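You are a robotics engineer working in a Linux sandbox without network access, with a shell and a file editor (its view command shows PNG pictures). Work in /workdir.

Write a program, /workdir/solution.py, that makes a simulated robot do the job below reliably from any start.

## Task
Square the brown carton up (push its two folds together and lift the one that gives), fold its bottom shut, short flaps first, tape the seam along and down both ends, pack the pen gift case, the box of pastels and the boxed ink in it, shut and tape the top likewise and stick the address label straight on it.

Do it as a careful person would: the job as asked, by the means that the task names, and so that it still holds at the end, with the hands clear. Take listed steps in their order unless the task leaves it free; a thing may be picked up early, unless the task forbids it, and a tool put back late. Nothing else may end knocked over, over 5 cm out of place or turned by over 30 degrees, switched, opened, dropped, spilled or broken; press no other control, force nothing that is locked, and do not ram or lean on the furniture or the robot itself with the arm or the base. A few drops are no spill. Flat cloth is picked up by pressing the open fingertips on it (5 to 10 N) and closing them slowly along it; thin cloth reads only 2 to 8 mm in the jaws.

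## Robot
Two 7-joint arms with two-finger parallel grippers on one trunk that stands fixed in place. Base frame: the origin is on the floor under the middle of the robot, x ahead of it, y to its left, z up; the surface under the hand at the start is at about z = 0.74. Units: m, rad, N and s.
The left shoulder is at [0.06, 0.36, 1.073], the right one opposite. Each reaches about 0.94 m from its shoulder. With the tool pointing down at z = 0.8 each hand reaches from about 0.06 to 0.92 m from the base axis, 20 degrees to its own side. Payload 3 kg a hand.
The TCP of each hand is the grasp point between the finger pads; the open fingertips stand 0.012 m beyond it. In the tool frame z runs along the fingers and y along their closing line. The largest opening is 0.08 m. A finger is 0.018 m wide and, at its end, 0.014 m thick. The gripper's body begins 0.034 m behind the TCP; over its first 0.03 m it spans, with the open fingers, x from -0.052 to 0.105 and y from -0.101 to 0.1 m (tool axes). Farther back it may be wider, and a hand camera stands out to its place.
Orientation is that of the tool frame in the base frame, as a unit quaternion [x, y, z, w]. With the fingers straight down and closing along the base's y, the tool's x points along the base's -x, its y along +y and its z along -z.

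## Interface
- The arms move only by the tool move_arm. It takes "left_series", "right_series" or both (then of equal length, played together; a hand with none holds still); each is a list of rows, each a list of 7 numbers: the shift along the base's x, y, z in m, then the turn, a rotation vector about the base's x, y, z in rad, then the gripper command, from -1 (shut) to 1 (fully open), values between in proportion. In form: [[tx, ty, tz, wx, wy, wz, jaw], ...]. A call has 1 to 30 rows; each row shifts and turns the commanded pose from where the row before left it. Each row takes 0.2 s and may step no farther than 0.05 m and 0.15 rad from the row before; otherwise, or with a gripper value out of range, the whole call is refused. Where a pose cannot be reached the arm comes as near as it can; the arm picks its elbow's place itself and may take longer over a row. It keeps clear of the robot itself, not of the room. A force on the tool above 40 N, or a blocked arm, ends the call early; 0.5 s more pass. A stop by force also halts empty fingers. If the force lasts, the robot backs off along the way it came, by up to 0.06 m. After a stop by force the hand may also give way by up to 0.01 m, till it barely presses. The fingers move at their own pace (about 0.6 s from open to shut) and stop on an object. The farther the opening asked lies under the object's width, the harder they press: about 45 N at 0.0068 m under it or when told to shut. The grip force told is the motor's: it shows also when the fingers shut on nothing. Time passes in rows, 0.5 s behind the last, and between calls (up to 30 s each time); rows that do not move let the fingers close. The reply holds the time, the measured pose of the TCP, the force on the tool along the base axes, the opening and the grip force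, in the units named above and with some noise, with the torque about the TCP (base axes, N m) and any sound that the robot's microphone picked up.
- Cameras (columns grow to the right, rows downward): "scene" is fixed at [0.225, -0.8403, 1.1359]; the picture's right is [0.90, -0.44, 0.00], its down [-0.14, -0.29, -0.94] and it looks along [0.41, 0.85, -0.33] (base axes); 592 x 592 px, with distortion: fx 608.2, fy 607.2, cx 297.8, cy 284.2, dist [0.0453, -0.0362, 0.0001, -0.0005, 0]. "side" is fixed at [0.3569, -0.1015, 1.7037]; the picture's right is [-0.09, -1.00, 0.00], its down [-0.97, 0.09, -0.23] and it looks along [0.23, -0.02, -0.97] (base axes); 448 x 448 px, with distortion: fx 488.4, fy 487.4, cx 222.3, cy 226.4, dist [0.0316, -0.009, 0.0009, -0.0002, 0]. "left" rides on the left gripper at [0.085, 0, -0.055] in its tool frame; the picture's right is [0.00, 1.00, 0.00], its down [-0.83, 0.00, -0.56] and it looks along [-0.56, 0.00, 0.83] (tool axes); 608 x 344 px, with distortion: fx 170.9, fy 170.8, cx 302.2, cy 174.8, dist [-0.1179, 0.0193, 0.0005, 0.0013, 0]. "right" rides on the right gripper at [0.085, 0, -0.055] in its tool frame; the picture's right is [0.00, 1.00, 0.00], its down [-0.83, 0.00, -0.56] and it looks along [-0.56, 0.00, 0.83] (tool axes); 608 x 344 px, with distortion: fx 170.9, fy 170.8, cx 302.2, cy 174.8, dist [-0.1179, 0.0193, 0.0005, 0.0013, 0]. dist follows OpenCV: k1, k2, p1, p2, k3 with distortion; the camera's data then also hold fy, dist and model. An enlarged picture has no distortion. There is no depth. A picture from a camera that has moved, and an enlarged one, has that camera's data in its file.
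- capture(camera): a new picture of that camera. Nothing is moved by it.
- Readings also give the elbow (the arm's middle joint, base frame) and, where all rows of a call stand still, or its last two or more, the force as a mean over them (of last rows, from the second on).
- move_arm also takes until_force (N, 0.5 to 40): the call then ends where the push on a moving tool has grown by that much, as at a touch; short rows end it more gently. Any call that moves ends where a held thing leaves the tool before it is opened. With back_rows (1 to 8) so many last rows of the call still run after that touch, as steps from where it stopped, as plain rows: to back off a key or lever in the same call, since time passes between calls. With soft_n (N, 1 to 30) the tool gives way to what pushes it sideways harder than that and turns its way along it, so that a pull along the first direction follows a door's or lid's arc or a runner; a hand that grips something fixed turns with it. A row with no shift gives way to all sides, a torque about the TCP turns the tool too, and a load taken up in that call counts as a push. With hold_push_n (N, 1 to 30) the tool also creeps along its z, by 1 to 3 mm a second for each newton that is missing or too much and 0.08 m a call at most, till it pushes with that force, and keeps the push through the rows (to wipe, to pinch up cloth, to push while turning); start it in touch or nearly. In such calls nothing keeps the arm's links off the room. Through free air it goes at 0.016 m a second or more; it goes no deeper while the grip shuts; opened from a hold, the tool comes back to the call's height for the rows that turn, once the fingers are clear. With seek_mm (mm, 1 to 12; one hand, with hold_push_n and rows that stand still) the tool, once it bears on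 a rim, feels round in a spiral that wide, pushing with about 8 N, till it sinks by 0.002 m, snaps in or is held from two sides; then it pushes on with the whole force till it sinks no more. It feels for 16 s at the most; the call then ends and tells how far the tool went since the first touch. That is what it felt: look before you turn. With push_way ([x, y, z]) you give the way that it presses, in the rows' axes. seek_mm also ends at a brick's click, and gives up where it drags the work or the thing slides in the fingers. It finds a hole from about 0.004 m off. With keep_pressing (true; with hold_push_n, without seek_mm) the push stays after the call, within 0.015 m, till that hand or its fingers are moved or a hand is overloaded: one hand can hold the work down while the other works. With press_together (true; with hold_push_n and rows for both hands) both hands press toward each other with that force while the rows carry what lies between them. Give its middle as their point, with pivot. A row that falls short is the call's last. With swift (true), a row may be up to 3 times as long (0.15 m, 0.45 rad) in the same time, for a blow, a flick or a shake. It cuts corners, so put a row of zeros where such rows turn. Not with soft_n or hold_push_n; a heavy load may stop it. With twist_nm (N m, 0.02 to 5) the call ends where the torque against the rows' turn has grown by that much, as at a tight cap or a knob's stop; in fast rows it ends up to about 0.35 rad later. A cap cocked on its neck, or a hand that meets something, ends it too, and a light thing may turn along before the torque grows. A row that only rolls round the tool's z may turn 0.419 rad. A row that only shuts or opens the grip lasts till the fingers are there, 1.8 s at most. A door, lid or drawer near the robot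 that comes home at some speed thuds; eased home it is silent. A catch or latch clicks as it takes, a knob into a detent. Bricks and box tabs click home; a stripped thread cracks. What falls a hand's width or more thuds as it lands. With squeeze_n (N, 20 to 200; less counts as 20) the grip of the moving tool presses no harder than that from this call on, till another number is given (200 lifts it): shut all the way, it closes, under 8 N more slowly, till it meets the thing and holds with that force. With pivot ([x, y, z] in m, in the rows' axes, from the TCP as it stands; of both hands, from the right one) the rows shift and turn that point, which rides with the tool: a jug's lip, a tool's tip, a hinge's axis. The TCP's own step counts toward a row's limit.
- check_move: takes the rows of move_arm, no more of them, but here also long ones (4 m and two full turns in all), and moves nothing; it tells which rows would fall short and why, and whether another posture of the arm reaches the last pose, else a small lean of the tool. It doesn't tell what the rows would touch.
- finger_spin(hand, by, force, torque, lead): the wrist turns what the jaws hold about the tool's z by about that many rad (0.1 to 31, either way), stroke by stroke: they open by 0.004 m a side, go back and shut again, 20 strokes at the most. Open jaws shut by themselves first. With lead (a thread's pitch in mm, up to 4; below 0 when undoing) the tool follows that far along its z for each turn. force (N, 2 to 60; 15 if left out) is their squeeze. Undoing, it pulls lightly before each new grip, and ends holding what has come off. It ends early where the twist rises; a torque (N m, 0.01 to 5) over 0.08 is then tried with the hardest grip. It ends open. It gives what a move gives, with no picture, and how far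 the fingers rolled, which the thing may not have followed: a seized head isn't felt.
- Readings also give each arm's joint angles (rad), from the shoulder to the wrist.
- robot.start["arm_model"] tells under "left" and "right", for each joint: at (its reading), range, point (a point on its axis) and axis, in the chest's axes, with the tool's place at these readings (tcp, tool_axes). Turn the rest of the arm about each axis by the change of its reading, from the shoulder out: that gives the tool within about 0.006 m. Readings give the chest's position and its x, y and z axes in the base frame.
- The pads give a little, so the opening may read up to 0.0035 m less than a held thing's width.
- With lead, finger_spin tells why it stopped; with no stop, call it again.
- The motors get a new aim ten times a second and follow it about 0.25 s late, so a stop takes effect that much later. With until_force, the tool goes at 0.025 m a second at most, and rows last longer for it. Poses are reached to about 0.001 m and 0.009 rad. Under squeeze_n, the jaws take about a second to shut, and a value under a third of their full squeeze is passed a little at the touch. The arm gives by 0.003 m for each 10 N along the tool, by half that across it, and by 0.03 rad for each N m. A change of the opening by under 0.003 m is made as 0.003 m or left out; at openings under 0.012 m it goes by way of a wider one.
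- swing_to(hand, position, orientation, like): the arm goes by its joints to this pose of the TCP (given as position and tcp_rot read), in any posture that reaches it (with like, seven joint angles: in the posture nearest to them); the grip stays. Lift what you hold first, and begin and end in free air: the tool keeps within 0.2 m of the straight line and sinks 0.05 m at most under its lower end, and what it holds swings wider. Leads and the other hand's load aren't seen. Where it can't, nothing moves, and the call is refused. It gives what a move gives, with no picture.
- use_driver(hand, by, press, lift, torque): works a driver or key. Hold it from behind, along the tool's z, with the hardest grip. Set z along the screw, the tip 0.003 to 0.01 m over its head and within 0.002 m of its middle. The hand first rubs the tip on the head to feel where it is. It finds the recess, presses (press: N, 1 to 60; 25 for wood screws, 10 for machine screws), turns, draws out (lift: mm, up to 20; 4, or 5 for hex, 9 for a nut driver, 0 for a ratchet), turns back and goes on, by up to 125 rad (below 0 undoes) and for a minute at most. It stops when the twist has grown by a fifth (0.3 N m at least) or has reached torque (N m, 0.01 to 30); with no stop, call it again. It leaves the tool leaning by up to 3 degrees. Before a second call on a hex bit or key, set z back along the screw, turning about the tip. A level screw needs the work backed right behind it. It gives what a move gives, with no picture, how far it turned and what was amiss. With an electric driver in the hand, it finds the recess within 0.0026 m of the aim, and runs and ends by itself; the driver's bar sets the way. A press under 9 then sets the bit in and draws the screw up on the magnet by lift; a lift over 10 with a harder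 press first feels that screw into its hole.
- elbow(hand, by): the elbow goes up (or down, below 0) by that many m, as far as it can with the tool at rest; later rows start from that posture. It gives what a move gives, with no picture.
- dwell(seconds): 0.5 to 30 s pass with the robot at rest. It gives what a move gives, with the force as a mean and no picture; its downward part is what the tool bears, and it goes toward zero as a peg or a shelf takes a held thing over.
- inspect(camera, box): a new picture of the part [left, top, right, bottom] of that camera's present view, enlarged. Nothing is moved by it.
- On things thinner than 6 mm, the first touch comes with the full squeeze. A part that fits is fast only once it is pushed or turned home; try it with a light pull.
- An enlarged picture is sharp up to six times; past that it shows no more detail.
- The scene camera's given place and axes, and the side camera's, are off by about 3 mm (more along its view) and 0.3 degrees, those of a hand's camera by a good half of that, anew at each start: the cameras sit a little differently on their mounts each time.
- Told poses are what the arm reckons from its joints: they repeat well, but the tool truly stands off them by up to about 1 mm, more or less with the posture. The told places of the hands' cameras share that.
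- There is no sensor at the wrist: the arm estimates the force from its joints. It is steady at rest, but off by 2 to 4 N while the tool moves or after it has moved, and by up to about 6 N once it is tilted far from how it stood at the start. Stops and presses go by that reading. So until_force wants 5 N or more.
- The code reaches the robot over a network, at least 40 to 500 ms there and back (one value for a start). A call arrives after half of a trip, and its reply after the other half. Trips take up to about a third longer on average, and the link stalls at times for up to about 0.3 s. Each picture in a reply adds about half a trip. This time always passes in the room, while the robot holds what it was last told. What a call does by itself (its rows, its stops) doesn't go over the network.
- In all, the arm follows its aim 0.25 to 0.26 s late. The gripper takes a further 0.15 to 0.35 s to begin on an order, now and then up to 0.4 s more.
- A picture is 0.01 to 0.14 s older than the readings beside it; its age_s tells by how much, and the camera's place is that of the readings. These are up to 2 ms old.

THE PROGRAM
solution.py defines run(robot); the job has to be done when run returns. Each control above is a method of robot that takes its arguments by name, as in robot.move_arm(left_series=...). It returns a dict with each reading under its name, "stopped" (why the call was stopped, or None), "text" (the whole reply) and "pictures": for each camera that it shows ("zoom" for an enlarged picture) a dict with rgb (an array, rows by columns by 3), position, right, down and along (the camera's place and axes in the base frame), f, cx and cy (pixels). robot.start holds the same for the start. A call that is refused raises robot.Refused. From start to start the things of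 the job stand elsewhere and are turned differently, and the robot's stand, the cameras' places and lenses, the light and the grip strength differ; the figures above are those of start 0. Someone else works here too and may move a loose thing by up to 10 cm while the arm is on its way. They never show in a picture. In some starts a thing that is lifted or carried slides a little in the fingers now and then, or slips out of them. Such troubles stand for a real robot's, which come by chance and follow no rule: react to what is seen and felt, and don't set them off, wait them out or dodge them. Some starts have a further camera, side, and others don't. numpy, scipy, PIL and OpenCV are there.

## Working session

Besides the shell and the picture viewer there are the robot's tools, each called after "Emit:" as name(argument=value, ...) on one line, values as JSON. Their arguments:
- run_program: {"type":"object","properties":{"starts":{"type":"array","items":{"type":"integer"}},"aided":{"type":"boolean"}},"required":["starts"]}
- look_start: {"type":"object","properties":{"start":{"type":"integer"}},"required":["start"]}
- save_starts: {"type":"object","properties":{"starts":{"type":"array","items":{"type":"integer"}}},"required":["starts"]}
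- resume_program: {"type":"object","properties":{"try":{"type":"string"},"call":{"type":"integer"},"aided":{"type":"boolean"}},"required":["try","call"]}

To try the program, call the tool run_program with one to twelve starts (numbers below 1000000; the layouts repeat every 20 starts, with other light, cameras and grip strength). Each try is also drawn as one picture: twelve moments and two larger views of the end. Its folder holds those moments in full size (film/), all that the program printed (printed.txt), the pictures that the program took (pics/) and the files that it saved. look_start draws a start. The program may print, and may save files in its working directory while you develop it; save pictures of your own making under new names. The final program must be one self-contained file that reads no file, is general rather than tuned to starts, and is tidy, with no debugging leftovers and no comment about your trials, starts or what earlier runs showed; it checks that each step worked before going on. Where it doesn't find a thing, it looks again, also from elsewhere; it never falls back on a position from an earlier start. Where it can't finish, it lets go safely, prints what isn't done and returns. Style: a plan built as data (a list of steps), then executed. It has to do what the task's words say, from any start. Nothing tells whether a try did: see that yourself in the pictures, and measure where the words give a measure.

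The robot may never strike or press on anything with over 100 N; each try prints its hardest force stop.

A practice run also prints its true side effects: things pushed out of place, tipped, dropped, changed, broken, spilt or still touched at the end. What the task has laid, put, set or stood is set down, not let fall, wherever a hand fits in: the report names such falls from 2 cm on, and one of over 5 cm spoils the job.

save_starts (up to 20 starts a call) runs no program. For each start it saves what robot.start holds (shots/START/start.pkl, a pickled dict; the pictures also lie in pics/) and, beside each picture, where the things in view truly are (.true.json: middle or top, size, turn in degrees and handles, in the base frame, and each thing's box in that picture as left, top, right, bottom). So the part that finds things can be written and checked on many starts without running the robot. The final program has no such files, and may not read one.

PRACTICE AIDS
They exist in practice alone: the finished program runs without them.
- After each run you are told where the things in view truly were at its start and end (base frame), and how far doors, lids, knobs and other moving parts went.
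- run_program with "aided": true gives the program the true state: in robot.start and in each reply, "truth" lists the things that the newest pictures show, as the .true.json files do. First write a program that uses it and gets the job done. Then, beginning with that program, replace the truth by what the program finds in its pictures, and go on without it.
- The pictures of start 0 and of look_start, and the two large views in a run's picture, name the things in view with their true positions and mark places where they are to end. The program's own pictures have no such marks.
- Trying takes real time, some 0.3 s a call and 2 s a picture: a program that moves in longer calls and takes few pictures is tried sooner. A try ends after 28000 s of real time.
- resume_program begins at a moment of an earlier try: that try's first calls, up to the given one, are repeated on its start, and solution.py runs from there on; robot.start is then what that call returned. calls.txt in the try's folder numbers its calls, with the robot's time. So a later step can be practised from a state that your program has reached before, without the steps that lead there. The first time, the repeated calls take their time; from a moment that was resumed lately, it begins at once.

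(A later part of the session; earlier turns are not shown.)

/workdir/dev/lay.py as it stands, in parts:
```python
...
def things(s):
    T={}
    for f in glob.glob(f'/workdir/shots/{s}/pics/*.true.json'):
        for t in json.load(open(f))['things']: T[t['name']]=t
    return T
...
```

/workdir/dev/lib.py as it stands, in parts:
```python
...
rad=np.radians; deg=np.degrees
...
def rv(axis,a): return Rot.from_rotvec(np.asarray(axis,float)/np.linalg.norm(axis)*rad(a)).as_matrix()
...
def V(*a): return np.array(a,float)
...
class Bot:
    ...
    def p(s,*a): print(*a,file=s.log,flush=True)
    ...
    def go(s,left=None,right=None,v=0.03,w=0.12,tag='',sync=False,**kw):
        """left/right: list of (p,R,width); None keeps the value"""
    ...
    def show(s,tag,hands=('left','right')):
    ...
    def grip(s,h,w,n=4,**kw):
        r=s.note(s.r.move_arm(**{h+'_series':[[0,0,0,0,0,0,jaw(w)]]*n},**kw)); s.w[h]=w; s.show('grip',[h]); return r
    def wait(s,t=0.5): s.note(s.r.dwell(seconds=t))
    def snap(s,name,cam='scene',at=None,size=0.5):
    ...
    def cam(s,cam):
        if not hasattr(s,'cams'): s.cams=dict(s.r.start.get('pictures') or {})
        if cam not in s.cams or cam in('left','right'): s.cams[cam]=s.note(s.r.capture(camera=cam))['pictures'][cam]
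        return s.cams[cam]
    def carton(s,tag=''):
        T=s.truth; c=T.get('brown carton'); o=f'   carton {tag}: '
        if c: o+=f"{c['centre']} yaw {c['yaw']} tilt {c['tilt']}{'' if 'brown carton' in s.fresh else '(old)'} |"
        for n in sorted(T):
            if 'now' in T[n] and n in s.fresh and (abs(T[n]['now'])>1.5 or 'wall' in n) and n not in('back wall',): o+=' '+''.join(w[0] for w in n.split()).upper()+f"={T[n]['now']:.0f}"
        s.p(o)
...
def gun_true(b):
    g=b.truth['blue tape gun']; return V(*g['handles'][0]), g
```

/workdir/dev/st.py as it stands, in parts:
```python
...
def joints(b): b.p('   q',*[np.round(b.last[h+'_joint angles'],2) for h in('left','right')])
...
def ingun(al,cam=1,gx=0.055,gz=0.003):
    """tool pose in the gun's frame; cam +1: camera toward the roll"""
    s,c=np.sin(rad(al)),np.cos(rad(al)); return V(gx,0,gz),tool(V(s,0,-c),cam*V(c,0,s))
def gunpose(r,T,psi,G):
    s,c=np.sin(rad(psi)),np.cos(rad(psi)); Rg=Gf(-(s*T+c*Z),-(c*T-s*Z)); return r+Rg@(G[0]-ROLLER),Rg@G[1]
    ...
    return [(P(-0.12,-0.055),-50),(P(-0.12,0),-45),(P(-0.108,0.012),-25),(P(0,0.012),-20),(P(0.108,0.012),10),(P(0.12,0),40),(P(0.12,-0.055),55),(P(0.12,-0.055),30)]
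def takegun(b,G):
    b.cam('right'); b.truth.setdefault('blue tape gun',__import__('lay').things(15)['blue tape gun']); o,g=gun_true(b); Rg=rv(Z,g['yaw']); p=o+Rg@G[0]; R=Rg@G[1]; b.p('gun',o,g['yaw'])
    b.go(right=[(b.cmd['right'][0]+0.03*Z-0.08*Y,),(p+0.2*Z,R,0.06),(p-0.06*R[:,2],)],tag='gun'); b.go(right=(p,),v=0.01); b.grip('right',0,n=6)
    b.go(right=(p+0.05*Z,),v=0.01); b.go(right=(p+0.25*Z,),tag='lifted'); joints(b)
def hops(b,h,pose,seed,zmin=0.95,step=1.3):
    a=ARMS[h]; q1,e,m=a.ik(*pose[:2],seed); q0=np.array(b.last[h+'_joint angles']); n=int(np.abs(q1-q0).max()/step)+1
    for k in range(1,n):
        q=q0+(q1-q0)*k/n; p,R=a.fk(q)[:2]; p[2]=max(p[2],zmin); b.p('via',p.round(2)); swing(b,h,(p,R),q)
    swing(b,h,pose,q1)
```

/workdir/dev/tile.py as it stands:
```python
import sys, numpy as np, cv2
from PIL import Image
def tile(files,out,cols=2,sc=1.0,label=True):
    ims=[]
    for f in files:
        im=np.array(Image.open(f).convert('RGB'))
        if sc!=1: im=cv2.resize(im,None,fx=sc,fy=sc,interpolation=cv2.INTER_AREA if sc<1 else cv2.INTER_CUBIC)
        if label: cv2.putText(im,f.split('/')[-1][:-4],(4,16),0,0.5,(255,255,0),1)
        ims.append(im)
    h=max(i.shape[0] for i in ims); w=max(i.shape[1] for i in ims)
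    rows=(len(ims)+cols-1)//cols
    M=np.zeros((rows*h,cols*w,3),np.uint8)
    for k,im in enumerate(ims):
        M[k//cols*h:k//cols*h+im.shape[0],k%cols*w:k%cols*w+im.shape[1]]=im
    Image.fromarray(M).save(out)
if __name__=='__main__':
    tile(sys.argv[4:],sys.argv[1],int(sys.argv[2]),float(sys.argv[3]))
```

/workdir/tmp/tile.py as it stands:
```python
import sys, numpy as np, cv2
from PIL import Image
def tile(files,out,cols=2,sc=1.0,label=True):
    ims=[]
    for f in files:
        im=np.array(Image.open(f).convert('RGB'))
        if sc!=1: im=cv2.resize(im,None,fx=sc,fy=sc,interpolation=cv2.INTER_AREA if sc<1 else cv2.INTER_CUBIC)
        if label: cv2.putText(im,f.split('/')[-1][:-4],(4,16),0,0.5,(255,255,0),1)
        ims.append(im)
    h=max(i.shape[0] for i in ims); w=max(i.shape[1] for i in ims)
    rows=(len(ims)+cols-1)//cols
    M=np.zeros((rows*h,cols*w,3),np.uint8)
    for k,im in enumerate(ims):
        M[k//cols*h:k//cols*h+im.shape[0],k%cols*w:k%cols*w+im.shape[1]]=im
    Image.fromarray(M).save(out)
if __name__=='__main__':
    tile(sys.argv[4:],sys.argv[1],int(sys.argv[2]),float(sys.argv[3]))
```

View /workdir/tmp/v.png

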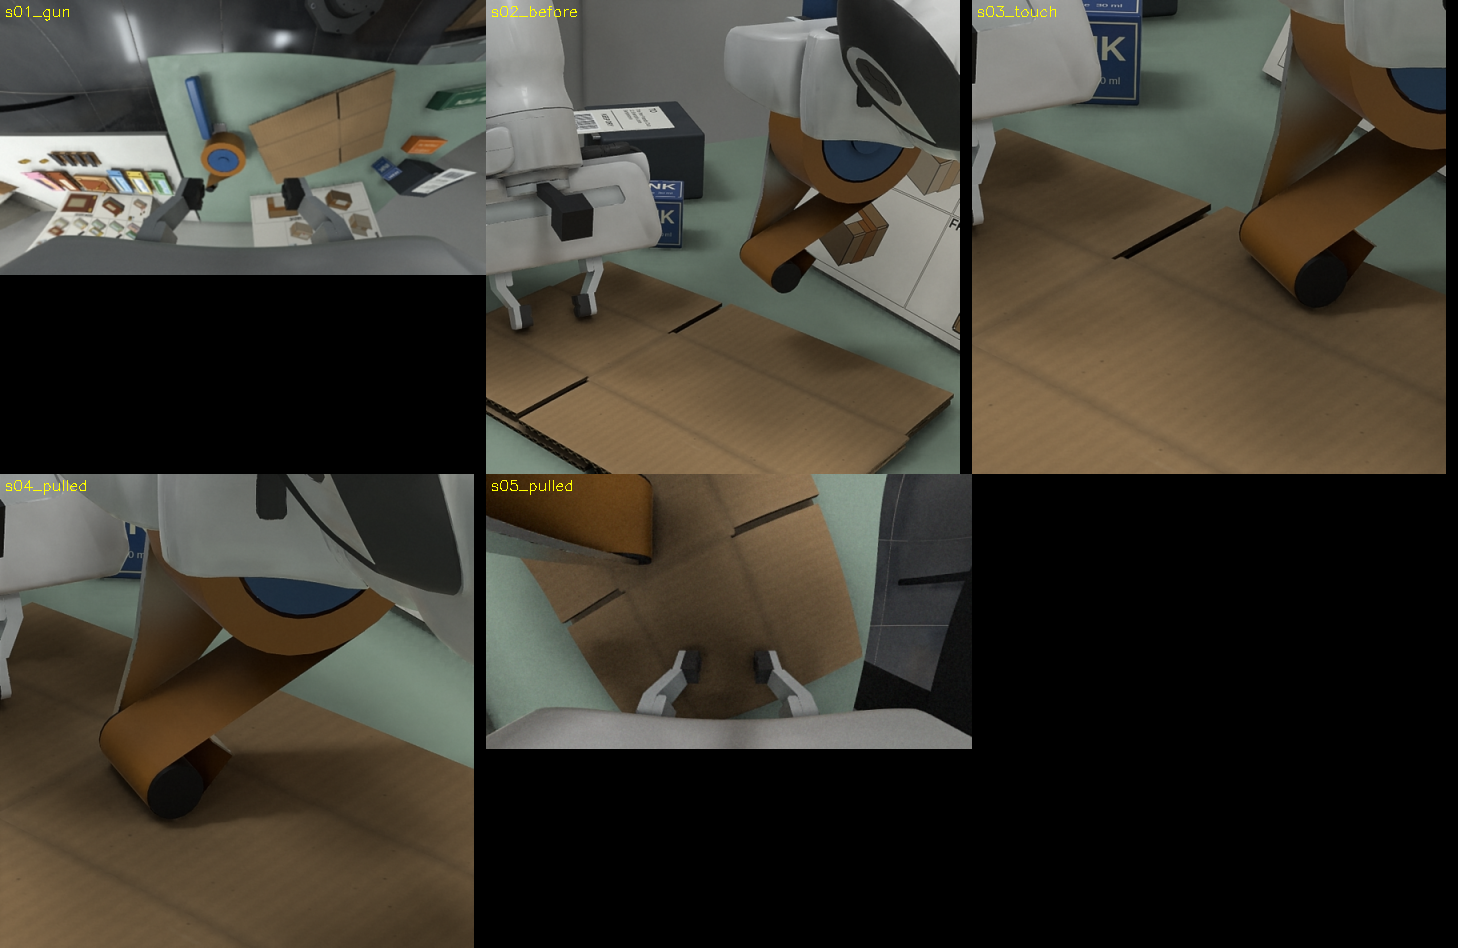

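```bash
cd /workdir; sed -n 96,112p runs/038_start15/calls.txt | cut -c1-160; echo; sed -n 100,110p runs/040_start15/calls.txt | cut -c1-160; cat runs/039_start15/log.txt | cut -c1-200; cat runs/040_start15/printed.txt | head -20 | cut -c1-250
cat > solution.py <<'E'
import sys; sys.path.insert(0,'/workdir/dev')
from st import *
@guard
def run(b):
    M=V(0.459,-0.32,0.859); u=V(0.01,-1,0); G=ingun(30); T=-u; top=M[2]+0.0496
    takegun(b,G)
    P=lambda a,z,psi:gunpose(V(M[0],M[1],top)+a*T+z*Z,T,psi,G)
    b.go(right=(V(.55,-.66,1.1),),v=0.015); hops(b,'right',P(-0.2,0.06,-50),V(-0.8,0.1,0,2.6,1.7,1.2,-1.7),1.08); joints(b)
    b.show('hopped'); b.cam('left'); b.carton()
    b.go(left=(b.cmd['left'][0]-0.001*Z,),tag='re'); b.cam('left'); b.carton()
    b.go(right=P(-0.135,-0.055,-50),v=0.015); b.snap('pre',at=M+0.12*u,size=0.35)
    b.go(right=P(-0.11,-0.055,-50),v=0.002,until_force=5,tag='touch')
    a=(b.cmd['right'][0]-P(0,-0.055,-50)[0])@T; b.p('a',a)
    b.go(right=P(a+0.003,-0.055,-50),tag='press'); b.wait(1); b.carton()
    b.go(right=P(a+0.003,-0.03,-50),v=0.004,tag='up'); b.snap('up',at=M+0.12*u,size=0.25)
    b.go(right=P(a+0.003,-0.003,-50),v=0.004,tag='up'); b.snap('up',at=M+0.12*u,size=0.25); b.carton()
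    b.go(right=[P(-0.108-0.0095*np.cos(t),0.0095*np.sin(t),-50+deg(t)/3) for t in rad(V(20,45,70,90))],v=0.003,w=0.05,tag='corner')
    b.go(right=P(-0.07,0.0095,-20),v=0.004,tag='seam'); b.snap('seam',at=M+0.1*u+0.03*Z,size=0.25); b.carton(); joints(b)
    b.p([ (k,b.truth[k]) for k in b.truth if 'tape' in k])
E
```

```text
96 262.0 s move_arm
97 263.1 s move_arm
98 263.5 s capture
99 264.1 s capture
100 271.0 s move_arm
101 273.1 s move_arm
102 276.0 s move_arm
103 277.9 s move_arm
104 280.2 s move_arm
105 284.9 s move_arm
106 286.2 s move_arm
107 286.6 s inspect
108 290.4 s move_arm
109 291.5 s move_arm
110 293.4 s dwell
111 295.6 s move_arm
112 296.0 s inspect

100 271.0 s move_arm
101 273.1 s move_arm
102 276.0 s move_arm
103 277.9 s move_arm
104 280.0 s move_arm
105 280.4 s capture
106 282.8 s move_arm
107 286.3 s swing_to
108 288.7 s swing_to
109 291.4 s move_arm
110 291.8 s inspect
swing right [-0.9  -0.05 -0.11  2.41  1.43  1.24 -1.37] 0.000 0.63
ABORT loat(x) for x in p],orientation=[float(x) for x in Rot.from_matrix(R).as_quat()],like=[float(x) for x in q]))
           ~~~~~~~~~~~~^^^^^^^^^^^^^^^^^^^^^^^^^^^^^^^^^^^^^^^^^^^^^^^^^^^^^^^^^^^^^^^^^^^^^^^^^^^^^^^^^^^^^^^^^^^^^^^^^^^^^^^^^^^^^^^^^^^^^^^^^^^^^^^
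           ~~~~~~~~~~~~^^
Refused: it found no way there; nothing moved
```

Emit:
resume_program(try="036_start15", call=97, aided=true)

```text
start 15: the program ran to its end; ended at 321 s after 26 calls; force stops 0; side effects: parcel back bottom is still touched; parcel front bottom is still touched; picture: runs/041_start15/film.png
truly, at the start (base frame, m): brown carton middle [0.477, -0.254, 0.742], turned -92.0 degrees; pen gift case middle [0.391, 0.054, 0.753], turned -81.0 degrees; brown carton inside top [0.435, -0.253, 0.813], turned -92.0 degrees; box of pastels middle [0.493, 0.088, 0.752], turned -50.0 degrees; boxed ink middle [0.499, -0.033, 0.766], turned 167.0 degrees; address label middle [0.676, 0.021, 0.815], turned -76.0 degrees; brown carton back top flap middle [0.555, -0.398, 0.751], turned to 0.0 degrees (shut 90.0, open 0.0); brown carton right top flap middle [0.55, -0.432, 0.744], turned to -0.0 degrees (shut 90.0, open 0.0); brown carton back wall middle [0.471, -0.394, 0.751], turned to 178.0 degrees (shut 90.0, open 0.0); brown carton right wall middle [0.47, -0.429, 0.744], turned to 2.0 degrees (shut 90.0, open 0.0); blue tape gun middle [0.609, -0.6, 0.769], turned 2.0 degrees; label feeder middle [0.702, 0.027, 0.777], turned -76.0 degrees; brown carton back bottom flap middle [0.388, -0.391, 0.751], turned to 0.0 degrees (shut 90.0, open 0.0); brown carton right bottom flap middle [0.39, -0.426, 0.744], turned to -0.0 degrees (shut 90.0, open 0.0); brown carton front top flap middle [0.561, -0.258, 0.742], turned to 0.0 degrees (shut 90.0, open 0.0); carton leaflet middle [0.791, -0.285, 0.873], turned -90.0 degrees
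truly, at the end (base frame, m): brown carton middle [0.387, -0.32, 0.859], turned -90.0 degrees; pen gift case middle [0.391, 0.054, 0.753], turned -81.0 degrees; brown carton inside top [0.459, -0.32, 0.901], turned -90.0 degrees; box of pastels middle [0.493, 0.088, 0.752], turned -50.0 degrees; boxed ink middle [0.498, -0.029, 0.766], turned 168.0 degrees; address label middle [0.676, 0.021, 0.815], turned -76.0 degrees; brown carton left bottom flap middle [0.458, -0.249, 0.902], turned to 91.5 degrees (shut 90.0, open 0.0); brown carton front bottom flap middle [0.423, -0.32, 0.909], turned to 87.7 degrees (shut 90.0, open 0.0); brown carton back bottom flap middle [0.495, -0.321, 0.909], turned to 87.5 degrees (shut 90.0, open 0.0); brown carton left wall middle [0.458, -0.214, 0.859], turned to 89.0 degrees (shut 90.0, open 0.0); brown carton back wall middle [0.531, -0.321, 0.859], turned to 91.0 degrees (shut 90.0, open 0.0); brown carton right bottom flap middle [0.46, -0.392, 0.902], turned to 92.1 degrees (shut 90.0, open 0.0); brown carton left top flap middle [0.458, -0.214, 0.779], turned to 0.0 degrees (shut 90.0, open 0.0); brown carton back top flap middle [0.53, -0.321, 0.775], turned to 1.6 degrees (shut 90.0, open 0.0); brown carton front top flap middle [0.387, -0.32, 0.775], turned to 0.2 degrees (shut 90.0, open 0.0); brown carton right wall middle [0.46, -0.428, 0.859], turned to 89.0 degrees (shut 90.0, open 0.0)
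truly, parts that move: brown carton back top flap turns from 90 (shut) to 0 (open) degrees: 0 at the start, 0 to 1.6 on the way, 1.6 at the end; brown carton right top flap turns from 90 (shut) to 0 (open) degrees: -0 at the start, -0 to -0 on the way, -0 at the end; brown carton back wall turns from 90 (shut) to 0 (open) degrees: 178 at the start, 91 to 178 on the way, 91 at the end; brown carton right wall turns from 90 (shut) to 0 (open) degrees: 2 at the start, 2 to 89 on the way, 89 at the end; brown carton back bottom flap turns from 90 (shut) to 0 (open) degrees: 0 at the start, 0 to 90.4 on the way, 87.5 at the end; brown carton right bottom flap turns from 90 (shut) to 0 (open) degrees: -0 at the start, -0 to 92.1 on the way, 92.1 at the end; brown carton front top flap turns from 90 (shut) to 0 (open) degrees: 0 at the start, 0 to 0.5 on the way, 0.2 at the end; brown carton left bottom flap turns from 90 (shut) to 0 (open) degrees: 91.5 at the start, 91.5 to 91.5 on the way, 91.5 at the end
```

```bash
cd /workdir; dev/see 2 0.9
```

```text
/workdir/runs/041_start15
gun [ 0.516 -0.621  0.769] 2.0
[271] gun |R 541,-620,822 e0,0,-1 0d F0,1,-1
[273]  |R 571,-620,772 e0,-1,0 0d F0,1,3
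[276] grip |R 570,-619,772 e-1,0,0 0d F0,0,2 o21.9/41
[278]  |R 571,-619,820 e0,0,0 0d F-1,1,-3 o0.0/32 STOP row 5 (right hand): the held thing left the tool
[280] lifted |R 571,-619,1022 e0,0,0 0d F-1,2,-3 o0.0/32
   q [ 0.79  0.69  0.25  1.5  -0.11  0.86 -0.52] [-2.07  0.76  1.57  2.32 -0.94  0.53 -3.09]
[283]  |R 550,-659,1100 e0,1,0 0d F0,1,0 o0.0/33
via [ 0.44 -0.59  1.08]
swing right [-1.2  -0.08  0.42  2.14  0.53  1.57 -2.3 ] 0.000 0.89
   got [-1.19 -0.08  0.41  2.14  0.53  1.57 -2.3 ] None
swing right [-0.9  -0.05 -0.1   2.41  1.43  1.24 -1.37] 0.000 0.63
   got [-0.99 -0.04 -0.02  2.41  1.43  1.25 -1.37] None
   q [ 0.79  0.69  0.25  1.5  -0.11  0.86 -0.52] [-0.99 -0.04 -0.02  2.41  1.43  1.25 -1.37]
[289] hopped |L 459,-260,926 e0,0,4 0d F0,2,5 |R 459,-681,1054 e0,0,0 0d F0,1,-3 o0.0/32
   carton : [0.387, -0.32, 0.859] yaw -89.0 tilt 90 | BBF=86 FBF=86 LBF=92 LW=89 RBF=92 RW=89
[291] re |L 459,-260,925 e1,0,4 0d F-1,3,6
   carton : [0.387, -0.32, 0.859] yaw -89.0 tilt 90 | BBF=87 FBF=87 LBF=92 LW=89 RBF=92 RW=89
[295]  |R 460,-615,941 e1,1,1 0d F0,2,-3 o0.0/32
[299] touch |R 460,-591,941 e1,0,1 0d F0,2,-2 o0.0/32
a -0.11001100000000004
[300] press |R 460,-588,942 e1,0,1 0d F0,1,-2 o0.0/32
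   carton : [0.387, -0.32, 0.859] yaw -89.0 tilt 90 | BBF=88 BTF=2 FBF=88 LBF=92 LW=89 RBF=92 RW=89
[304] up |R 460,-588,966 e1,0,1 0d F1,1,-2 o0.0/33
[307] up |R 459,-588,994 e1,0,2 0d F1,2,-2 o0.0/32
   carton : [0.387, -0.32, 0.859] yaw -89.0 tilt 90 | BBF=88 BTF=2 FBF=88 LBF=92 LW=89 RBF=92 RW=89
[318] corner |R 460,-525,1075 e2,-1,1 0d F0,1,-2 o0.0/32
[321] seam |R 460,-486,1074 e2,0,1 0d F0,0,-3 o0.0/32
   carton : [0.387, -0.32, 0.859] yaw -90.0 tilt 90 | BBF=88 BTF=2 FBF=88 LBF=92 LW=89 RBF=92 RW=89
   q [ 0.79  0.69  0.25  1.49 -0.11  0.85 -0.52] [-0.64 -0.64  0.24  2.86  1.78  0.65 -1.63]
[('blue tape gun', {'name': 'blue tape gun', 'centre': [0.609, -0.601, 0.769], 'size': [0.307, 0.125, 0.058], 'yaw': 2.0, 'tilt': 0, 'foot_top_z': [0.74, 0.798], 'handles': [[0.516, -0.621, 0.769]]})]
```

```bash
cd /workdir; cat > solution.py <<'E'
import sys; sys.path.insert(0,'/workdir/dev')
from st import *
@guard
def run(b):
    b.cam('right'); b.truth.setdefault('blue tape gun',__import__('lay').things(15)['blue tape gun'])
    b.go(right=(b.cmd['right'][0]+0.03*Z-0.08*Y,))
    for i,(al,gx,gz) in enumerate([(30,.055,.003),(30,.055,.003),(30,.055,-.005),(0,.055,-.005),(30,.03,-.005),(0,0,-.005)]):
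        G=ingun(al,1,gx,gz); o,g=gun_true(b); Rg=rv(Z,g['yaw']); p=o+Rg@G[0]; R=Rg@G[1]
        b.go(right=[(p+0.15*Z,R,0.06),(p-0.06*R[:,2],)] if i==0 else (p-0.06*R[:,2],R,0.06),tag='gun'); b.go(right=(p,),v=0.01); b.grip('right',0,n=6); t0=V(*b.last['right_torque'])
        r=b.go(right=(p+0.05*Z,),v=0.01); b.p(al,gx,gz,V(*b.last['right_torque'])-t0); b.cam('right'); b.p(b.truth['blue tape gun'])
        if not r['stopped']:
            b.wait(3); b.cam('right'); b.p(b.truth['blue tape gun'])
        b.go(right=(p,),v=0.005); b.grip('right',0.06); b.go(right=(p-0.06*R[:,2],)); b.cam('right')
E
```

```text
(no output)
```

Emit:
resume_program(try="036_start15", call=97, aided=true)

```text
start 15: the program ran to its end; ended at 394 s after 69 calls; force stops 0; side effects: parcel back bottom is still touched; parcel front bottom is still touched; picture: runs/042_start15/film.png
truly, at the start (base frame, m): brown carton middle [0.477, -0.254, 0.742], turned -92.0 degrees; pen gift case middle [0.391, 0.054, 0.753], turned -81.0 degrees; brown carton inside top [0.435, -0.253, 0.813], turned -92.0 degrees; box of pastels middle [0.493, 0.088, 0.752], turned -50.0 degrees; boxed ink middle [0.499, -0.033, 0.766], turned 167.0 degrees; address label middle [0.676, 0.021, 0.815], turned -76.0 degrees; brown carton back top flap middle [0.555, -0.398, 0.751], turned to 0.0 degrees (shut 90.0, open 0.0); brown carton right top flap middle [0.55, -0.432, 0.744], turned to -0.0 degrees (shut 90.0, open 0.0); brown carton back wall middle [0.471, -0.394, 0.751], turned to 178.0 degrees (shut 90.0, open 0.0); brown carton right wall middle [0.47, -0.429, 0.744], turned to 2.0 degrees (shut 90.0, open 0.0); blue tape gun middle [0.609, -0.6, 0.769], turned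 2.0 degrees; label feeder middle [0.702, 0.027, 0.777], turned -76.0 degrees; brown carton back bottom flap middle [0.388, -0.391, 0.751], turned to 0.0 degrees (shut 90.0, open 0.0); brown carton right bottom flap middle [0.39, -0.426, 0.744], turned to -0.0 degrees (shut 90.0, open 0.0); brown carton front top flap middle [0.561, -0.258, 0.742], turned to 0.0 degrees (shut 90.0, open 0.0); carton leaflet middle [0.791, -0.285, 0.873], turned -90.0 degrees
truly, at the end (base frame, m): brown carton middle [0.387, -0.32, 0.859], turned -89.0 degrees; pen gift case middle [0.391, 0.054, 0.753], turned -81.0 degrees; brown carton inside top [0.458, -0.319, 0.901], turned -89.0 degrees; box of pastels middle [0.493, 0.088, 0.752], turned -50.0 degrees; boxed ink middle [0.498, -0.029, 0.766], turned 168.0 degrees; address label middle [0.676, 0.021, 0.815], turned -76.0 degrees; brown carton left bottom flap middle [0.457, -0.249, 0.902], turned to 91.5 degrees (shut 90.0, open 0.0); brown carton front bottom flap middle [0.422, -0.32, 0.907], turned to 90.4 degrees (shut 90.0, open 0.0); brown carton back bottom flap middle [0.495, -0.321, 0.907], turned to 90.4 degrees (shut 90.0, open 0.0); brown carton left wall middle [0.458, -0.214, 0.859], turned to 89.0 degrees (shut 90.0, open 0.0); brown carton back wall middle [0.53, -0.321, 0.859], turned to 91.0 degrees (shut 90.0, open 0.0); blue tape gun middle [0.631, -0.604, 0.769], turned 1.0 degrees; brown carton right bottom flap middle [0.46, -0.392, 0.902], turned to 92.1 degrees (shut 90.0, open 0.0); brown carton left top flap middle [0.458, -0.214, 0.779], turned to 0.0 degrees (shut 90.0, open 0.0); brown carton back top flap middle [0.53, -0.321, 0.775], turned to 1.3 degrees (shut 90.0, open 0.0); brown carton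 front top flap middle [0.387, -0.32, 0.775], turned to 0.5 degrees (shut 90.0, open 0.0)
truly, parts that move: brown carton back top flap turns from 90 (shut) to 0 (open) degrees: 0 at the start, 0 to 1.6 on the way, 1.3 at the end; brown carton right top flap turns from 90 (shut) to 0 (open) degrees: -0 at the start, -0 to -0 on the way, -0 at the end; brown carton back wall turns from 90 (shut) to 0 (open) degrees: 178 at the start, 91 to 178 on the way, 91 at the end; brown carton right wall turns from 90 (shut) to 0 (open) degrees: 2 at the start, 2 to 88.9 on the way, 88.9 at the end; brown carton back bottom flap turns from 90 (shut) to 0 (open) degrees: 0 at the start, 0 to 90.4 on the way, 90.4 at the end; brown carton right bottom flap turns from 90 (shut) to 0 (open) degrees: -0 at the start, -0 to 92.1 on the way, 92.1 at the end; brown carton front top flap turns from 90 (shut) to 0 (open) degrees: 0 at the start, 0 to 0.5 on the way, 0.5 at the end; brown carton left bottom flap turns from 90 (shut) to 0 (open) degrees: 91.5 at the start, 91.5 to 91.5 on the way, 91.5 at the end
```

```bash
cd /workdir; dev/see 2 0.9 | sed "s/'name': 'blue tape gun', //; s/'size': \[[^]]*\], //" | grep -v '] gun\|grip'
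```

```text
/workdir/runs/042_start15
[266]  |R 544,-549,1077 e-1,-1,0 0d F-1,2,-1
[274]  |R 571,-619,772 e0,0,0 1d F0,0,2
[278]  |R 571,-620,820 e0,-1,-2 0d F-1,1,-5 o22.1/42
30 0.055 0.003 [ 0.24  0.15 -0.23]
{'centre': [0.609, -0.601, 0.818], 'yaw': 2.0, 'tilt': 1, 'foot_top_z': [0.787, 0.848], 'handles': [[0.516, -0.621, 0.817]]}
{'centre': [0.609, -0.601, 0.818], 'yaw': 2.0, 'tilt': 1, 'foot_top_z': [0.787, 0.848], 'handles': [[0.516, -0.621, 0.817]]}
[286]  |R 571,-619,772 e0,0,0 0d F1,2,-1 o22.1/42
[290]  |R 541,-621,823 e0,-1,-1 0d F0,1,-3
[293]  |R 571,-619,772 e-1,0,0 0d F-1,1,0
[298]  |R 572,-619,820 e0,0,-2 0d F-1,2,-6 o22.1/42
30 0.055 0.003 [ 0.05 -0.1  -0.22]
{'centre': [0.611, -0.601, 0.818], 'yaw': 2.0, 'tilt': 1, 'foot_top_z': [0.787, 0.848], 'handles': [[0.518, -0.622, 0.817]]}
{'centre': [0.611, -0.601, 0.818], 'yaw': 2.0, 'tilt': 1, 'foot_top_z': [0.787, 0.848], 'handles': [[0.518, -0.622, 0.817]]}
[306]  |R 571,-619,772 e-1,0,0 0d F0,1,-3 o22.1/41
[310]  |R 542,-620,823 e0,0,-1 0d F-1,2,-1
[313]  |R 573,-619,764 e0,0,0 0d F0,0,7
[318]  |R 572,-619,812 e-1,0,-2 0d F-1,0,-5 o22.1/41
30 0.055 -0.005 [ 0.   -0.71 -0.13]
{'centre': [0.618, -0.6, 0.821], 'yaw': 2.0, 'tilt': 6, 'foot_top_z': [0.775, 0.867], 'handles': [[0.525, -0.62, 0.81]]}
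{'centre': [0.618, -0.6, 0.82], 'yaw': 2.0, 'tilt': 6, 'foot_top_z': [0.775, 0.866], 'handles': [[0.525, -0.62, 0.81]]}
[326]  |R 572,-619,764 e-1,0,0 0d F-1,0,1 o22.1/42
[330]  |R 542,-620,814 e-1,0,-2 0d F-1,2,-2
[334]  |R 582,-620,762 e0,-1,-2 0d F0,2,-1
[339]  |R 581,-619,813 e-1,0,-1 0d F-1,1,-5 o22.1/42
0 0.055 -0.005 [ 0.17  0.28 -0.25]
{'centre': [0.621, -0.601, 0.82], 'yaw': 1.0, 'tilt': 0, 'foot_top_z': [0.79, 0.849], 'handles': [[0.527, -0.62, 0.82]]}
{'centre': [0.621, -0.601, 0.819], 'yaw': 1.0, 'tilt': 0, 'foot_top_z': [0.79, 0.849], 'handles': [[0.528, -0.62, 0.82]]}
[347]  |R 581,-619,763 e-1,0,-1 0d F0,0,-5 o22.1/42
[350]  |R 581,-619,823 e-1,0,-1 1d F0,1,-2
[355]  |R 557,-621,763 e-1,0,-1 0d F0,1,2
[360]  |R 558,-620,812 e0,0,-2 0d F-1,3,-6 o22.1/42
30 0.03 -0.005 [-0.17 -0.01 -0.42]
{'centre': [0.627, -0.602, 0.822], 'yaw': 2.0, 'tilt': 6, 'foot_top_z': [0.778, 0.867], 'handles': [[0.535, -0.622, 0.813]]}
{'centre': [0.627, -0.602, 0.822], 'yaw': 1.0, 'tilt': 6, 'foot_top_z': [0.778, 0.867], 'handles': [[0.535, -0.622, 0.813]]}
[368]  |R 558,-620,762 e0,0,-2 0d F-1,1,-4 o22.1/42
[372]  |R 528,-621,814 e0,0,-2 0d F0,1,-1
[377]  |R 537,-622,762 e0,0,-2 0d F-1,1,0
[382]  |R 537,-622,812 e0,0,-3 0d F0,1,-7 o22.1/42
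0 0 -0.005 [-0.3   0.41  0.  ]
{'centre': [0.63, -0.603, 0.818], 'yaw': 1.0, 'tilt': 0, 'foot_top_z': [0.788, 0.848], 'handles': [[0.537, -0.622, 0.818]]}
{'centre': [0.63, -0.604, 0.817], 'yaw': 1.0, 'tilt': 0, 'foot_top_z': [0.787, 0.848], 'handles': [[0.537, -0.622, 0.818]]}
[390]  |R 537,-623,763 e0,-1,-1 0d F-1,2,-2 o22.1/42
[394]  |R 536,-622,821 e-1,0,-3 0d F-1,1,-2
```

```bash
cd /workdir; python - <<'E'
import re
s=open('dev/st.py').read()
a=s.index('def takegun'); e=s.index('def hops')
s=s[:a]+'''def takegun(b,G,pre=True):
    b.cam('right'); b.truth.setdefault('blue tape gun',__import__('lay').things(15)['blue tape gun'])
    if pre: b.go(right=(b.cmd['right'][0]+0.03*Z-0.08*Y,))
    for k in range(3):
        o,g=gun_true(b); Rg=rv(Z,g['yaw']); p=o+Rg@G[0]; R=Rg@G[1]; b.p('gun',o,g['yaw'])
        b.go(right=[(p+(0.2 if k==0 else 0.08)*Z,R,0.06),(p-0.06*R[:,2],)],tag='gun'); b.go(right=(p,),v=0.01); b.grip('right',0,n=6)
        if b.go(right=(p+0.05*Z,),v=0.01)['stopped']: b.cam('right'); continue
        b.go(right=(p+0.25*Z,),tag='lifted'); return
'''+s[e:]
open('dev/st.py','w').write(s)
E
cat > solution.py <<'E'
import sys; sys.path.insert(0,'/workdir/dev')
from st import *
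@guard
def run(b):
    M=V(0.459,-0.32,0.859); u=V(0.01,-1,0); G=ingun(30); T=-u; top=M[2]+0.0496
    takegun(b,G)
    P=lambda a,z,psi:gunpose(V(M[0],M[1],top)+a*T+z*Z,T,psi,G)
    b.go(right=(V(.55,-.66,1.1),),v=0.015); hops(b,'right',P(-0.2,0.06,-50),V(-0.8,0.1,0,2.6,1.7,1.2,-1.7),1.08); joints(b)
    b.show('hopped'); b.cam('left'); b.carton()
    b.go(left=(b.cmd['left'][0]-0.003*Z,),tag='re'); b.cam('left'); b.carton()
    b.go(right=P(-0.135,-0.055,-50),v=0.015); b.snap('pre',at=M+0.12*u,size=0.35)
    b.go(right=P(-0.11,-0.055,-50),v=0.002,until_force=5,tag='touch')
    a=(b.cmd['right'][0]-P(0,-0.055,-50)[0])@T; b.p('a',a)
    b.go(right=P(a+0.003,-0.055,-50),tag='press'); b.wait(1); b.carton()
    b.go(right=P(a+0.003,-0.03,-50),v=0.004,tag='up'); b.snap('up',at=M+0.12*u,size=0.25)
    b.go(right=P(a+0.003,-0.003,-50),v=0.004,tag='up'); b.snap('up',at=M+0.12*u,size=0.25); b.carton()
    b.go(right=[P(-0.108-0.0095*np.cos(t),0.0095*np.sin(t),-50+deg(t)/3) for t in rad(V(20,45,70,90))],v=0.003,w=0.05,tag='corner')
    b.go(right=P(-0.07,0.0095,-20),v=0.004,tag='seam'); b.snap('seam',at=M+0.1*u+0.03*Z,size=0.25); b.carton(); joints(b)
    b.p([ (k,b.truth[k]) for k in b.truth if 'tape' in k])
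E
```

```text
(no output)
```

Emit:
resume_program(try="036_start15", call=97, aided=true)

```text
start 15: the program ran to its end; ended at 321 s after 27 calls; force stops 0; side effects: parcel back bottom is still touched; parcel front bottom is still touched; picture: runs/043_start15/film.png
truly, at the start (base frame, m): brown carton middle [0.477, -0.254, 0.742], turned -92.0 degrees; pen gift case middle [0.391, 0.054, 0.753], turned -81.0 degrees; brown carton inside top [0.435, -0.253, 0.813], turned -92.0 degrees; box of pastels middle [0.493, 0.088, 0.752], turned -50.0 degrees; boxed ink middle [0.499, -0.033, 0.766], turned 167.0 degrees; address label middle [0.676, 0.021, 0.815], turned -76.0 degrees; brown carton back top flap middle [0.555, -0.398, 0.751], turned to 0.0 degrees (shut 90.0, open 0.0); brown carton right top flap middle [0.55, -0.432, 0.744], turned to -0.0 degrees (shut 90.0, open 0.0); brown carton back wall middle [0.471, -0.394, 0.751], turned to 178.0 degrees (shut 90.0, open 0.0); brown carton right wall middle [0.47, -0.429, 0.744], turned to 2.0 degrees (shut 90.0, open 0.0); blue tape gun middle [0.609, -0.6, 0.769], turned 2.0 degrees; label feeder middle [0.702, 0.027, 0.777], turned -76.0 degrees; brown carton back bottom flap middle [0.388, -0.391, 0.751], turned to 0.0 degrees (shut 90.0, open 0.0); brown carton right bottom flap middle [0.39, -0.426, 0.744], turned to -0.0 degrees (shut 90.0, open 0.0); brown carton front top flap middle [0.561, -0.258, 0.742], turned to 0.0 degrees (shut 90.0, open 0.0); carton leaflet middle [0.791, -0.285, 0.873], turned -90.0 degrees
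truly, at the end (base frame, m): brown carton middle [0.388, -0.321, 0.859], turned -90.0 degrees; pen gift case middle [0.391, 0.054, 0.753], turned -81.0 degrees; brown carton inside top [0.459, -0.32, 0.901], turned -90.0 degrees; box of pastels middle [0.493, 0.088, 0.752], turned -50.0 degrees; boxed ink middle [0.498, -0.029, 0.766], turned 168.0 degrees; address label middle [0.676, 0.021, 0.815], turned -76.0 degrees; brown carton left bottom flap middle [0.458, -0.25, 0.902], turned to 91.5 degrees (shut 90.0, open 0.0); brown carton front bottom flap middle [0.423, -0.32, 0.908], turned to 89.0 degrees (shut 90.0, open 0.0); brown carton back bottom flap middle [0.496, -0.322, 0.908], turned to 88.8 degrees (shut 90.0, open 0.0); brown carton left wall middle [0.459, -0.214, 0.859], turned to 89.0 degrees (shut 90.0, open 0.0); brown carton back wall middle [0.531, -0.322, 0.859], turned to 91.0 degrees (shut 90.0, open 0.0); brown carton right bottom flap middle [0.461, -0.392, 0.902], turned to 92.1 degrees (shut 90.0, open 0.0); brown carton left top flap middle [0.459, -0.214, 0.779], turned to 0.0 degrees (shut 90.0, open 0.0); brown carton back top flap middle [0.53, -0.322, 0.775], turned to 2.0 degrees (shut 90.0, open 0.0); brown carton front top flap middle [0.388, -0.321, 0.775], turned to -0.1 degrees (shut 90.0, open 0.0); brown carton right wall middle [0.461, -0.428, 0.859], turned to 89.0 degrees (shut 90.0, open 0.0)
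truly, parts that move: brown carton back top flap turns from 90 (shut) to 0 (open) degrees: 0 at the start, 0 to 2 on the way, 2 at the end; brown carton right top flap turns from 90 (shut) to 0 (open) degrees: -0 at the start, -0 to -0 on the way, -0 at the end; brown carton back wall turns from 90 (shut) to 0 (open) degrees: 178 at the start, 91 to 178 on the way, 91 at the end; brown carton right wall turns from 90 (shut) to 0 (open) degrees: 2 at the start, 2 to 89 on the way, 89 at the end; brown carton back bottom flap turns from 90 (shut) to 0 (open) degrees: 0 at the start, 0 to 90.4 on the way, 88.8 at the end; brown carton right bottom flap turns from 90 (shut) to 0 (open) degrees: -0 at the start, -0 to 92.1 on the way, 92.1 at the end; brown carton front top flap turns from 90 (shut) to 0 (open) degrees: 0 at the start, -0.1 to 0.5 on the way, -0.1 at the end; brown carton left bottom flap turns from 90 (shut) to 0 (open) degrees: 91.5 at the start, 91.5 to 91.5 on the way, 91.5 at the end
```

```bash
cd /workdir; dev/see 2 0.9
```

```text
/workdir/runs/043_start15
[266]  |R 544,-549,1077 e-1,-1,0 0d F-1,2,-1
gun [ 0.516 -0.621  0.769] 2.0
[272] gun |R 540,-621,822 e-1,0,-2 0d F0,1,0
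[274]  |R 571,-619,772 e0,0,0 0d F0,1,2
[277] grip |R 571,-619,772 e0,0,0 0d F-1,2,1 o21.9/42
[279]  |R 571,-620,821 e0,-1,-1 0d F-1,1,-7 o22.1/42
[281] lifted |R 570,-620,1021 e0,-1,-1 0d F0,2,-6 o22.1/42
[283]  |R 558,-644,1067 e0,0,0 0d F0,2,-2 o0.0/32 STOP row 5 (right hand): the held thing left the tool heard:thud
via [ 0.43 -0.59  1.08]
swing right [-1.2  -0.1   0.41  2.16  0.5   1.55 -2.28] 0.000 0.88
   got [-1.24 -0.11  0.45  2.16  0.5   1.55 -2.28] None
swing right [-0.9  -0.05 -0.1   2.41  1.43  1.24 -1.37] 0.000 0.63
   got [-1.09 -0.04  0.08  2.41  1.43  1.25 -1.37] None
   q [ 0.79  0.69  0.25  1.49 -0.11  0.86 -0.52] [-1.09 -0.04  0.08  2.41  1.43  1.25 -1.37]
[289] hopped |L 460,-261,925 e1,-1,4 0d F0,1,6 |R 460,-682,1055 e0,0,0 0d F1,1,-3 o0.0/32
   carton : [0.387, -0.32, 0.859] yaw -89.0 tilt 90 | BBF=87 BTF=2 FBF=87 LBF=92 LW=89 RBF=92 RW=89
[291] re |L 460,-260,923 e1,-1,5 0d F-2,3,8
   carton : [0.388, -0.32, 0.859] yaw -89.0 tilt 90 | BBF=88 BTF=2 FBF=89 LBF=92 LW=89 RBF=92 RW=89
[294]  |R 458,-615,940 e-1,1,0 0d F1,1,-2 o0.0/32
[298] touch |R 459,-590,941 e0,1,0 0d F0,2,-2 o0.0/32
a -0.11001100000000004
[300] press |R 458,-588,941 e0,0,0 0d F0,3,-2 o0.0/33
   carton : [0.388, -0.32, 0.859] yaw -89.0 tilt 90 | BBF=89 BTF=2 FBF=89 LBF=92 LW=89 RBF=92 RW=89
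[304] up |R 458,-588,965 e0,0,0 0d F2,1,-3 o0.0/33
[307] up |R 458,-587,993 e0,1,1 0d F0,2,-3 o0.0/32
   carton : [0.388, -0.32, 0.859] yaw -90.0 tilt 90 | BBF=89 BTF=2 FBF=89 LBF=92 LW=89 RBF=92 RW=89
[317] corner |R 458,-524,1074 e0,0,0 0d F0,2,-3 o0.0/32
[320] seam |R 459,-486,1073 e1,0,0 0d F0,1,-2 o0.0/32
   carton : [0.388, -0.321, 0.859] yaw -90.0 tilt 90 | BBF=89 BTF=2 FBF=89 LBF=92 LW=89 RBF=92 RW=89
   q [ 0.79  0.7   0.25  1.49 -0.11  0.85 -0.52] [-0.82 -0.68  0.4   2.87  1.81  0.76 -1.61]
[('blue tape gun', {'name': 'blue tape gun', 'centre': [0.609, -0.601, 1.018], 'size': [0.307, 0.125, 0.058], 'yaw': 2.0, 'tilt': 1, 'foot_top_z': [0.988, 1.049], 'handles': [[0.516, -0.622, 1.018]]})]
```

View /workdir/tmp/v.png

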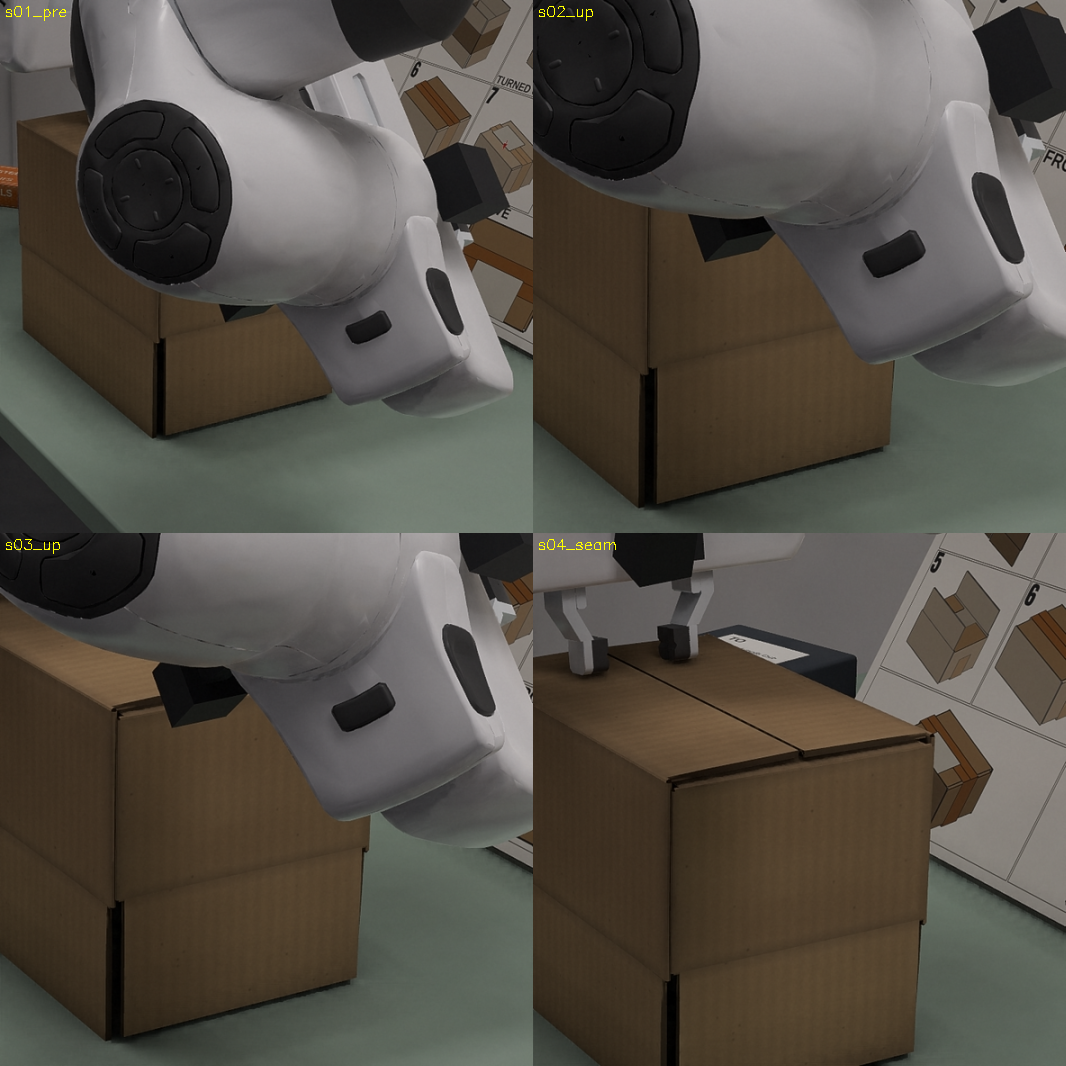

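```bash
cd /workdir; ls runs/043_start15/film runs/043_start15/pics | tr '\n' ' '; python3 dev/tile.py tmp/v.png 4 0.55 $(ls runs/043_start15/film/* | tail -8); cat runs/043_start15/printed.txt | head
```

```text
runs/043_start15/film: 00_262s.png 01_262s.png 02_263s.png 03_263s.png 04_279s.png 05_279s.png 06_294s.png 07_294s.png 08_314s.png 09_314s.png 10_321s.png 11_321s.png  runs/043_start15/pics: 141_scene.json 141_scene.png 142_right.json 142_right.png 153_left.json 153_left.png 155_left.json 155_left.png 158_zoom.json 158_zoom.png 163_zoom.json 163_zoom.png 165_zoom.json 165_zoom.png 170_zoom.json 170_zoom.png 
```

View /workdir/tmp/v.png

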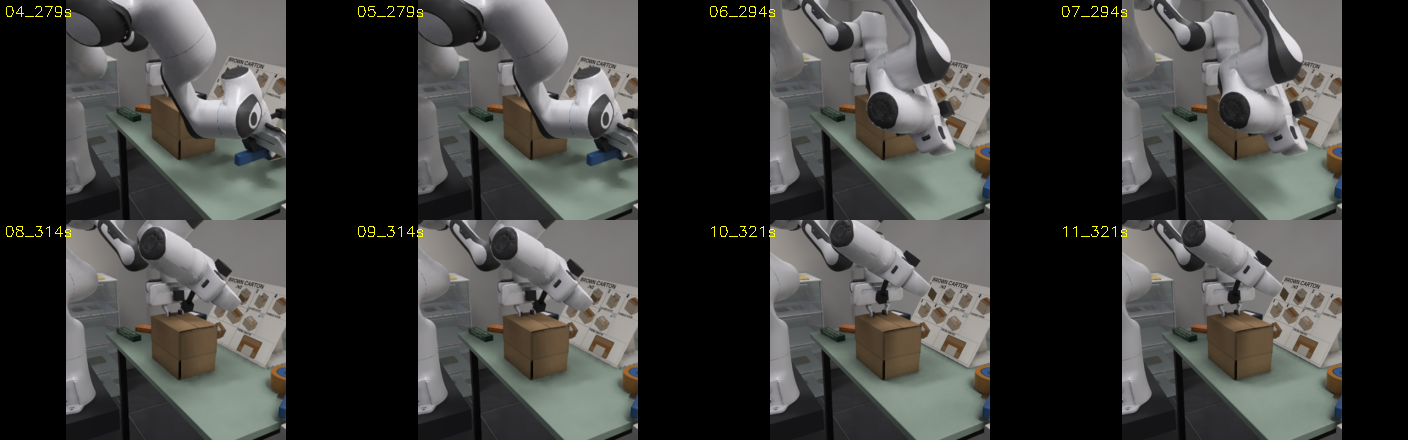

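```bash
cd /workdir; cat > solution.py <<'E'
import sys; sys.path.insert(0,'/workdir/dev')
from st import *
@guard
def run(b):
    M=V(0.459,-0.32,0.859); u=V(0.01,-1,0); G=ingun(30); T=-u; top=M[2]+0.0496
    P=lambda a,z,psi:gunpose(V(M[0],M[1],top)+a*T+z*Z,T,psi,G)
    for k in range(3):
        takegun(b,G,k==0)
        if not b.go(right=(V(.55,-.66,1.1),),v=0.015)['stopped']: break
        b.wait(2); b.cam('right')
    hops(b,'right',P(-0.2,0.06,-50),V(-0.8,0.1,0,2.6,1.7,1.2,-1.7),1.08); joints(b)
    b.show('hopped'); b.cam('left'); b.carton()
    if b.last['right_opening']<0.01: raise Abort
    b.go(left=(b.cmd['left'][0]-0.005*Z,),tag='re'); b.cam('left'); b.carton()
    b.go(right=P(-0.135,-0.055,-50),v=0.015); b.snap('pre',at=M+0.12*u,size=0.35)
    b.go(right=P(-0.11,-0.055,-50),v=0.002,until_force=5,tag='touch')
    a=(b.cmd['right'][0]-P(0,-0.055,-50)[0])@T; b.p('a',a)
    b.go(right=P(a+0.003,-0.055,-50),tag='press'); b.wait(1); b.carton()
    b.go(right=P(a+0.003,-0.03,-50),v=0.004,tag='up')
    b.go(right=P(a+0.003,-0.003,-50),v=0.004,tag='up'); b.snap('up',at=M+0.12*u,size=0.25); b.carton()
    b.go(right=[P(-0.108-0.0095*np.cos(t),0.0095*np.sin(t),-50+deg(t)/3) for t in rad(V(20,45,70,90))],v=0.003,w=0.05,tag='corner')
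    b.go(right=P(-0.07,0.0095,-20),v=0.004,tag='seam'); b.snap('seam',at=M+0.1*u+0.03*Z,size=0.25); b.carton(); joints(b)
    b.p([ (k,b.truth[k]) for k in b.truth if 'tape' in k])
E
```

```text
(no output)
```

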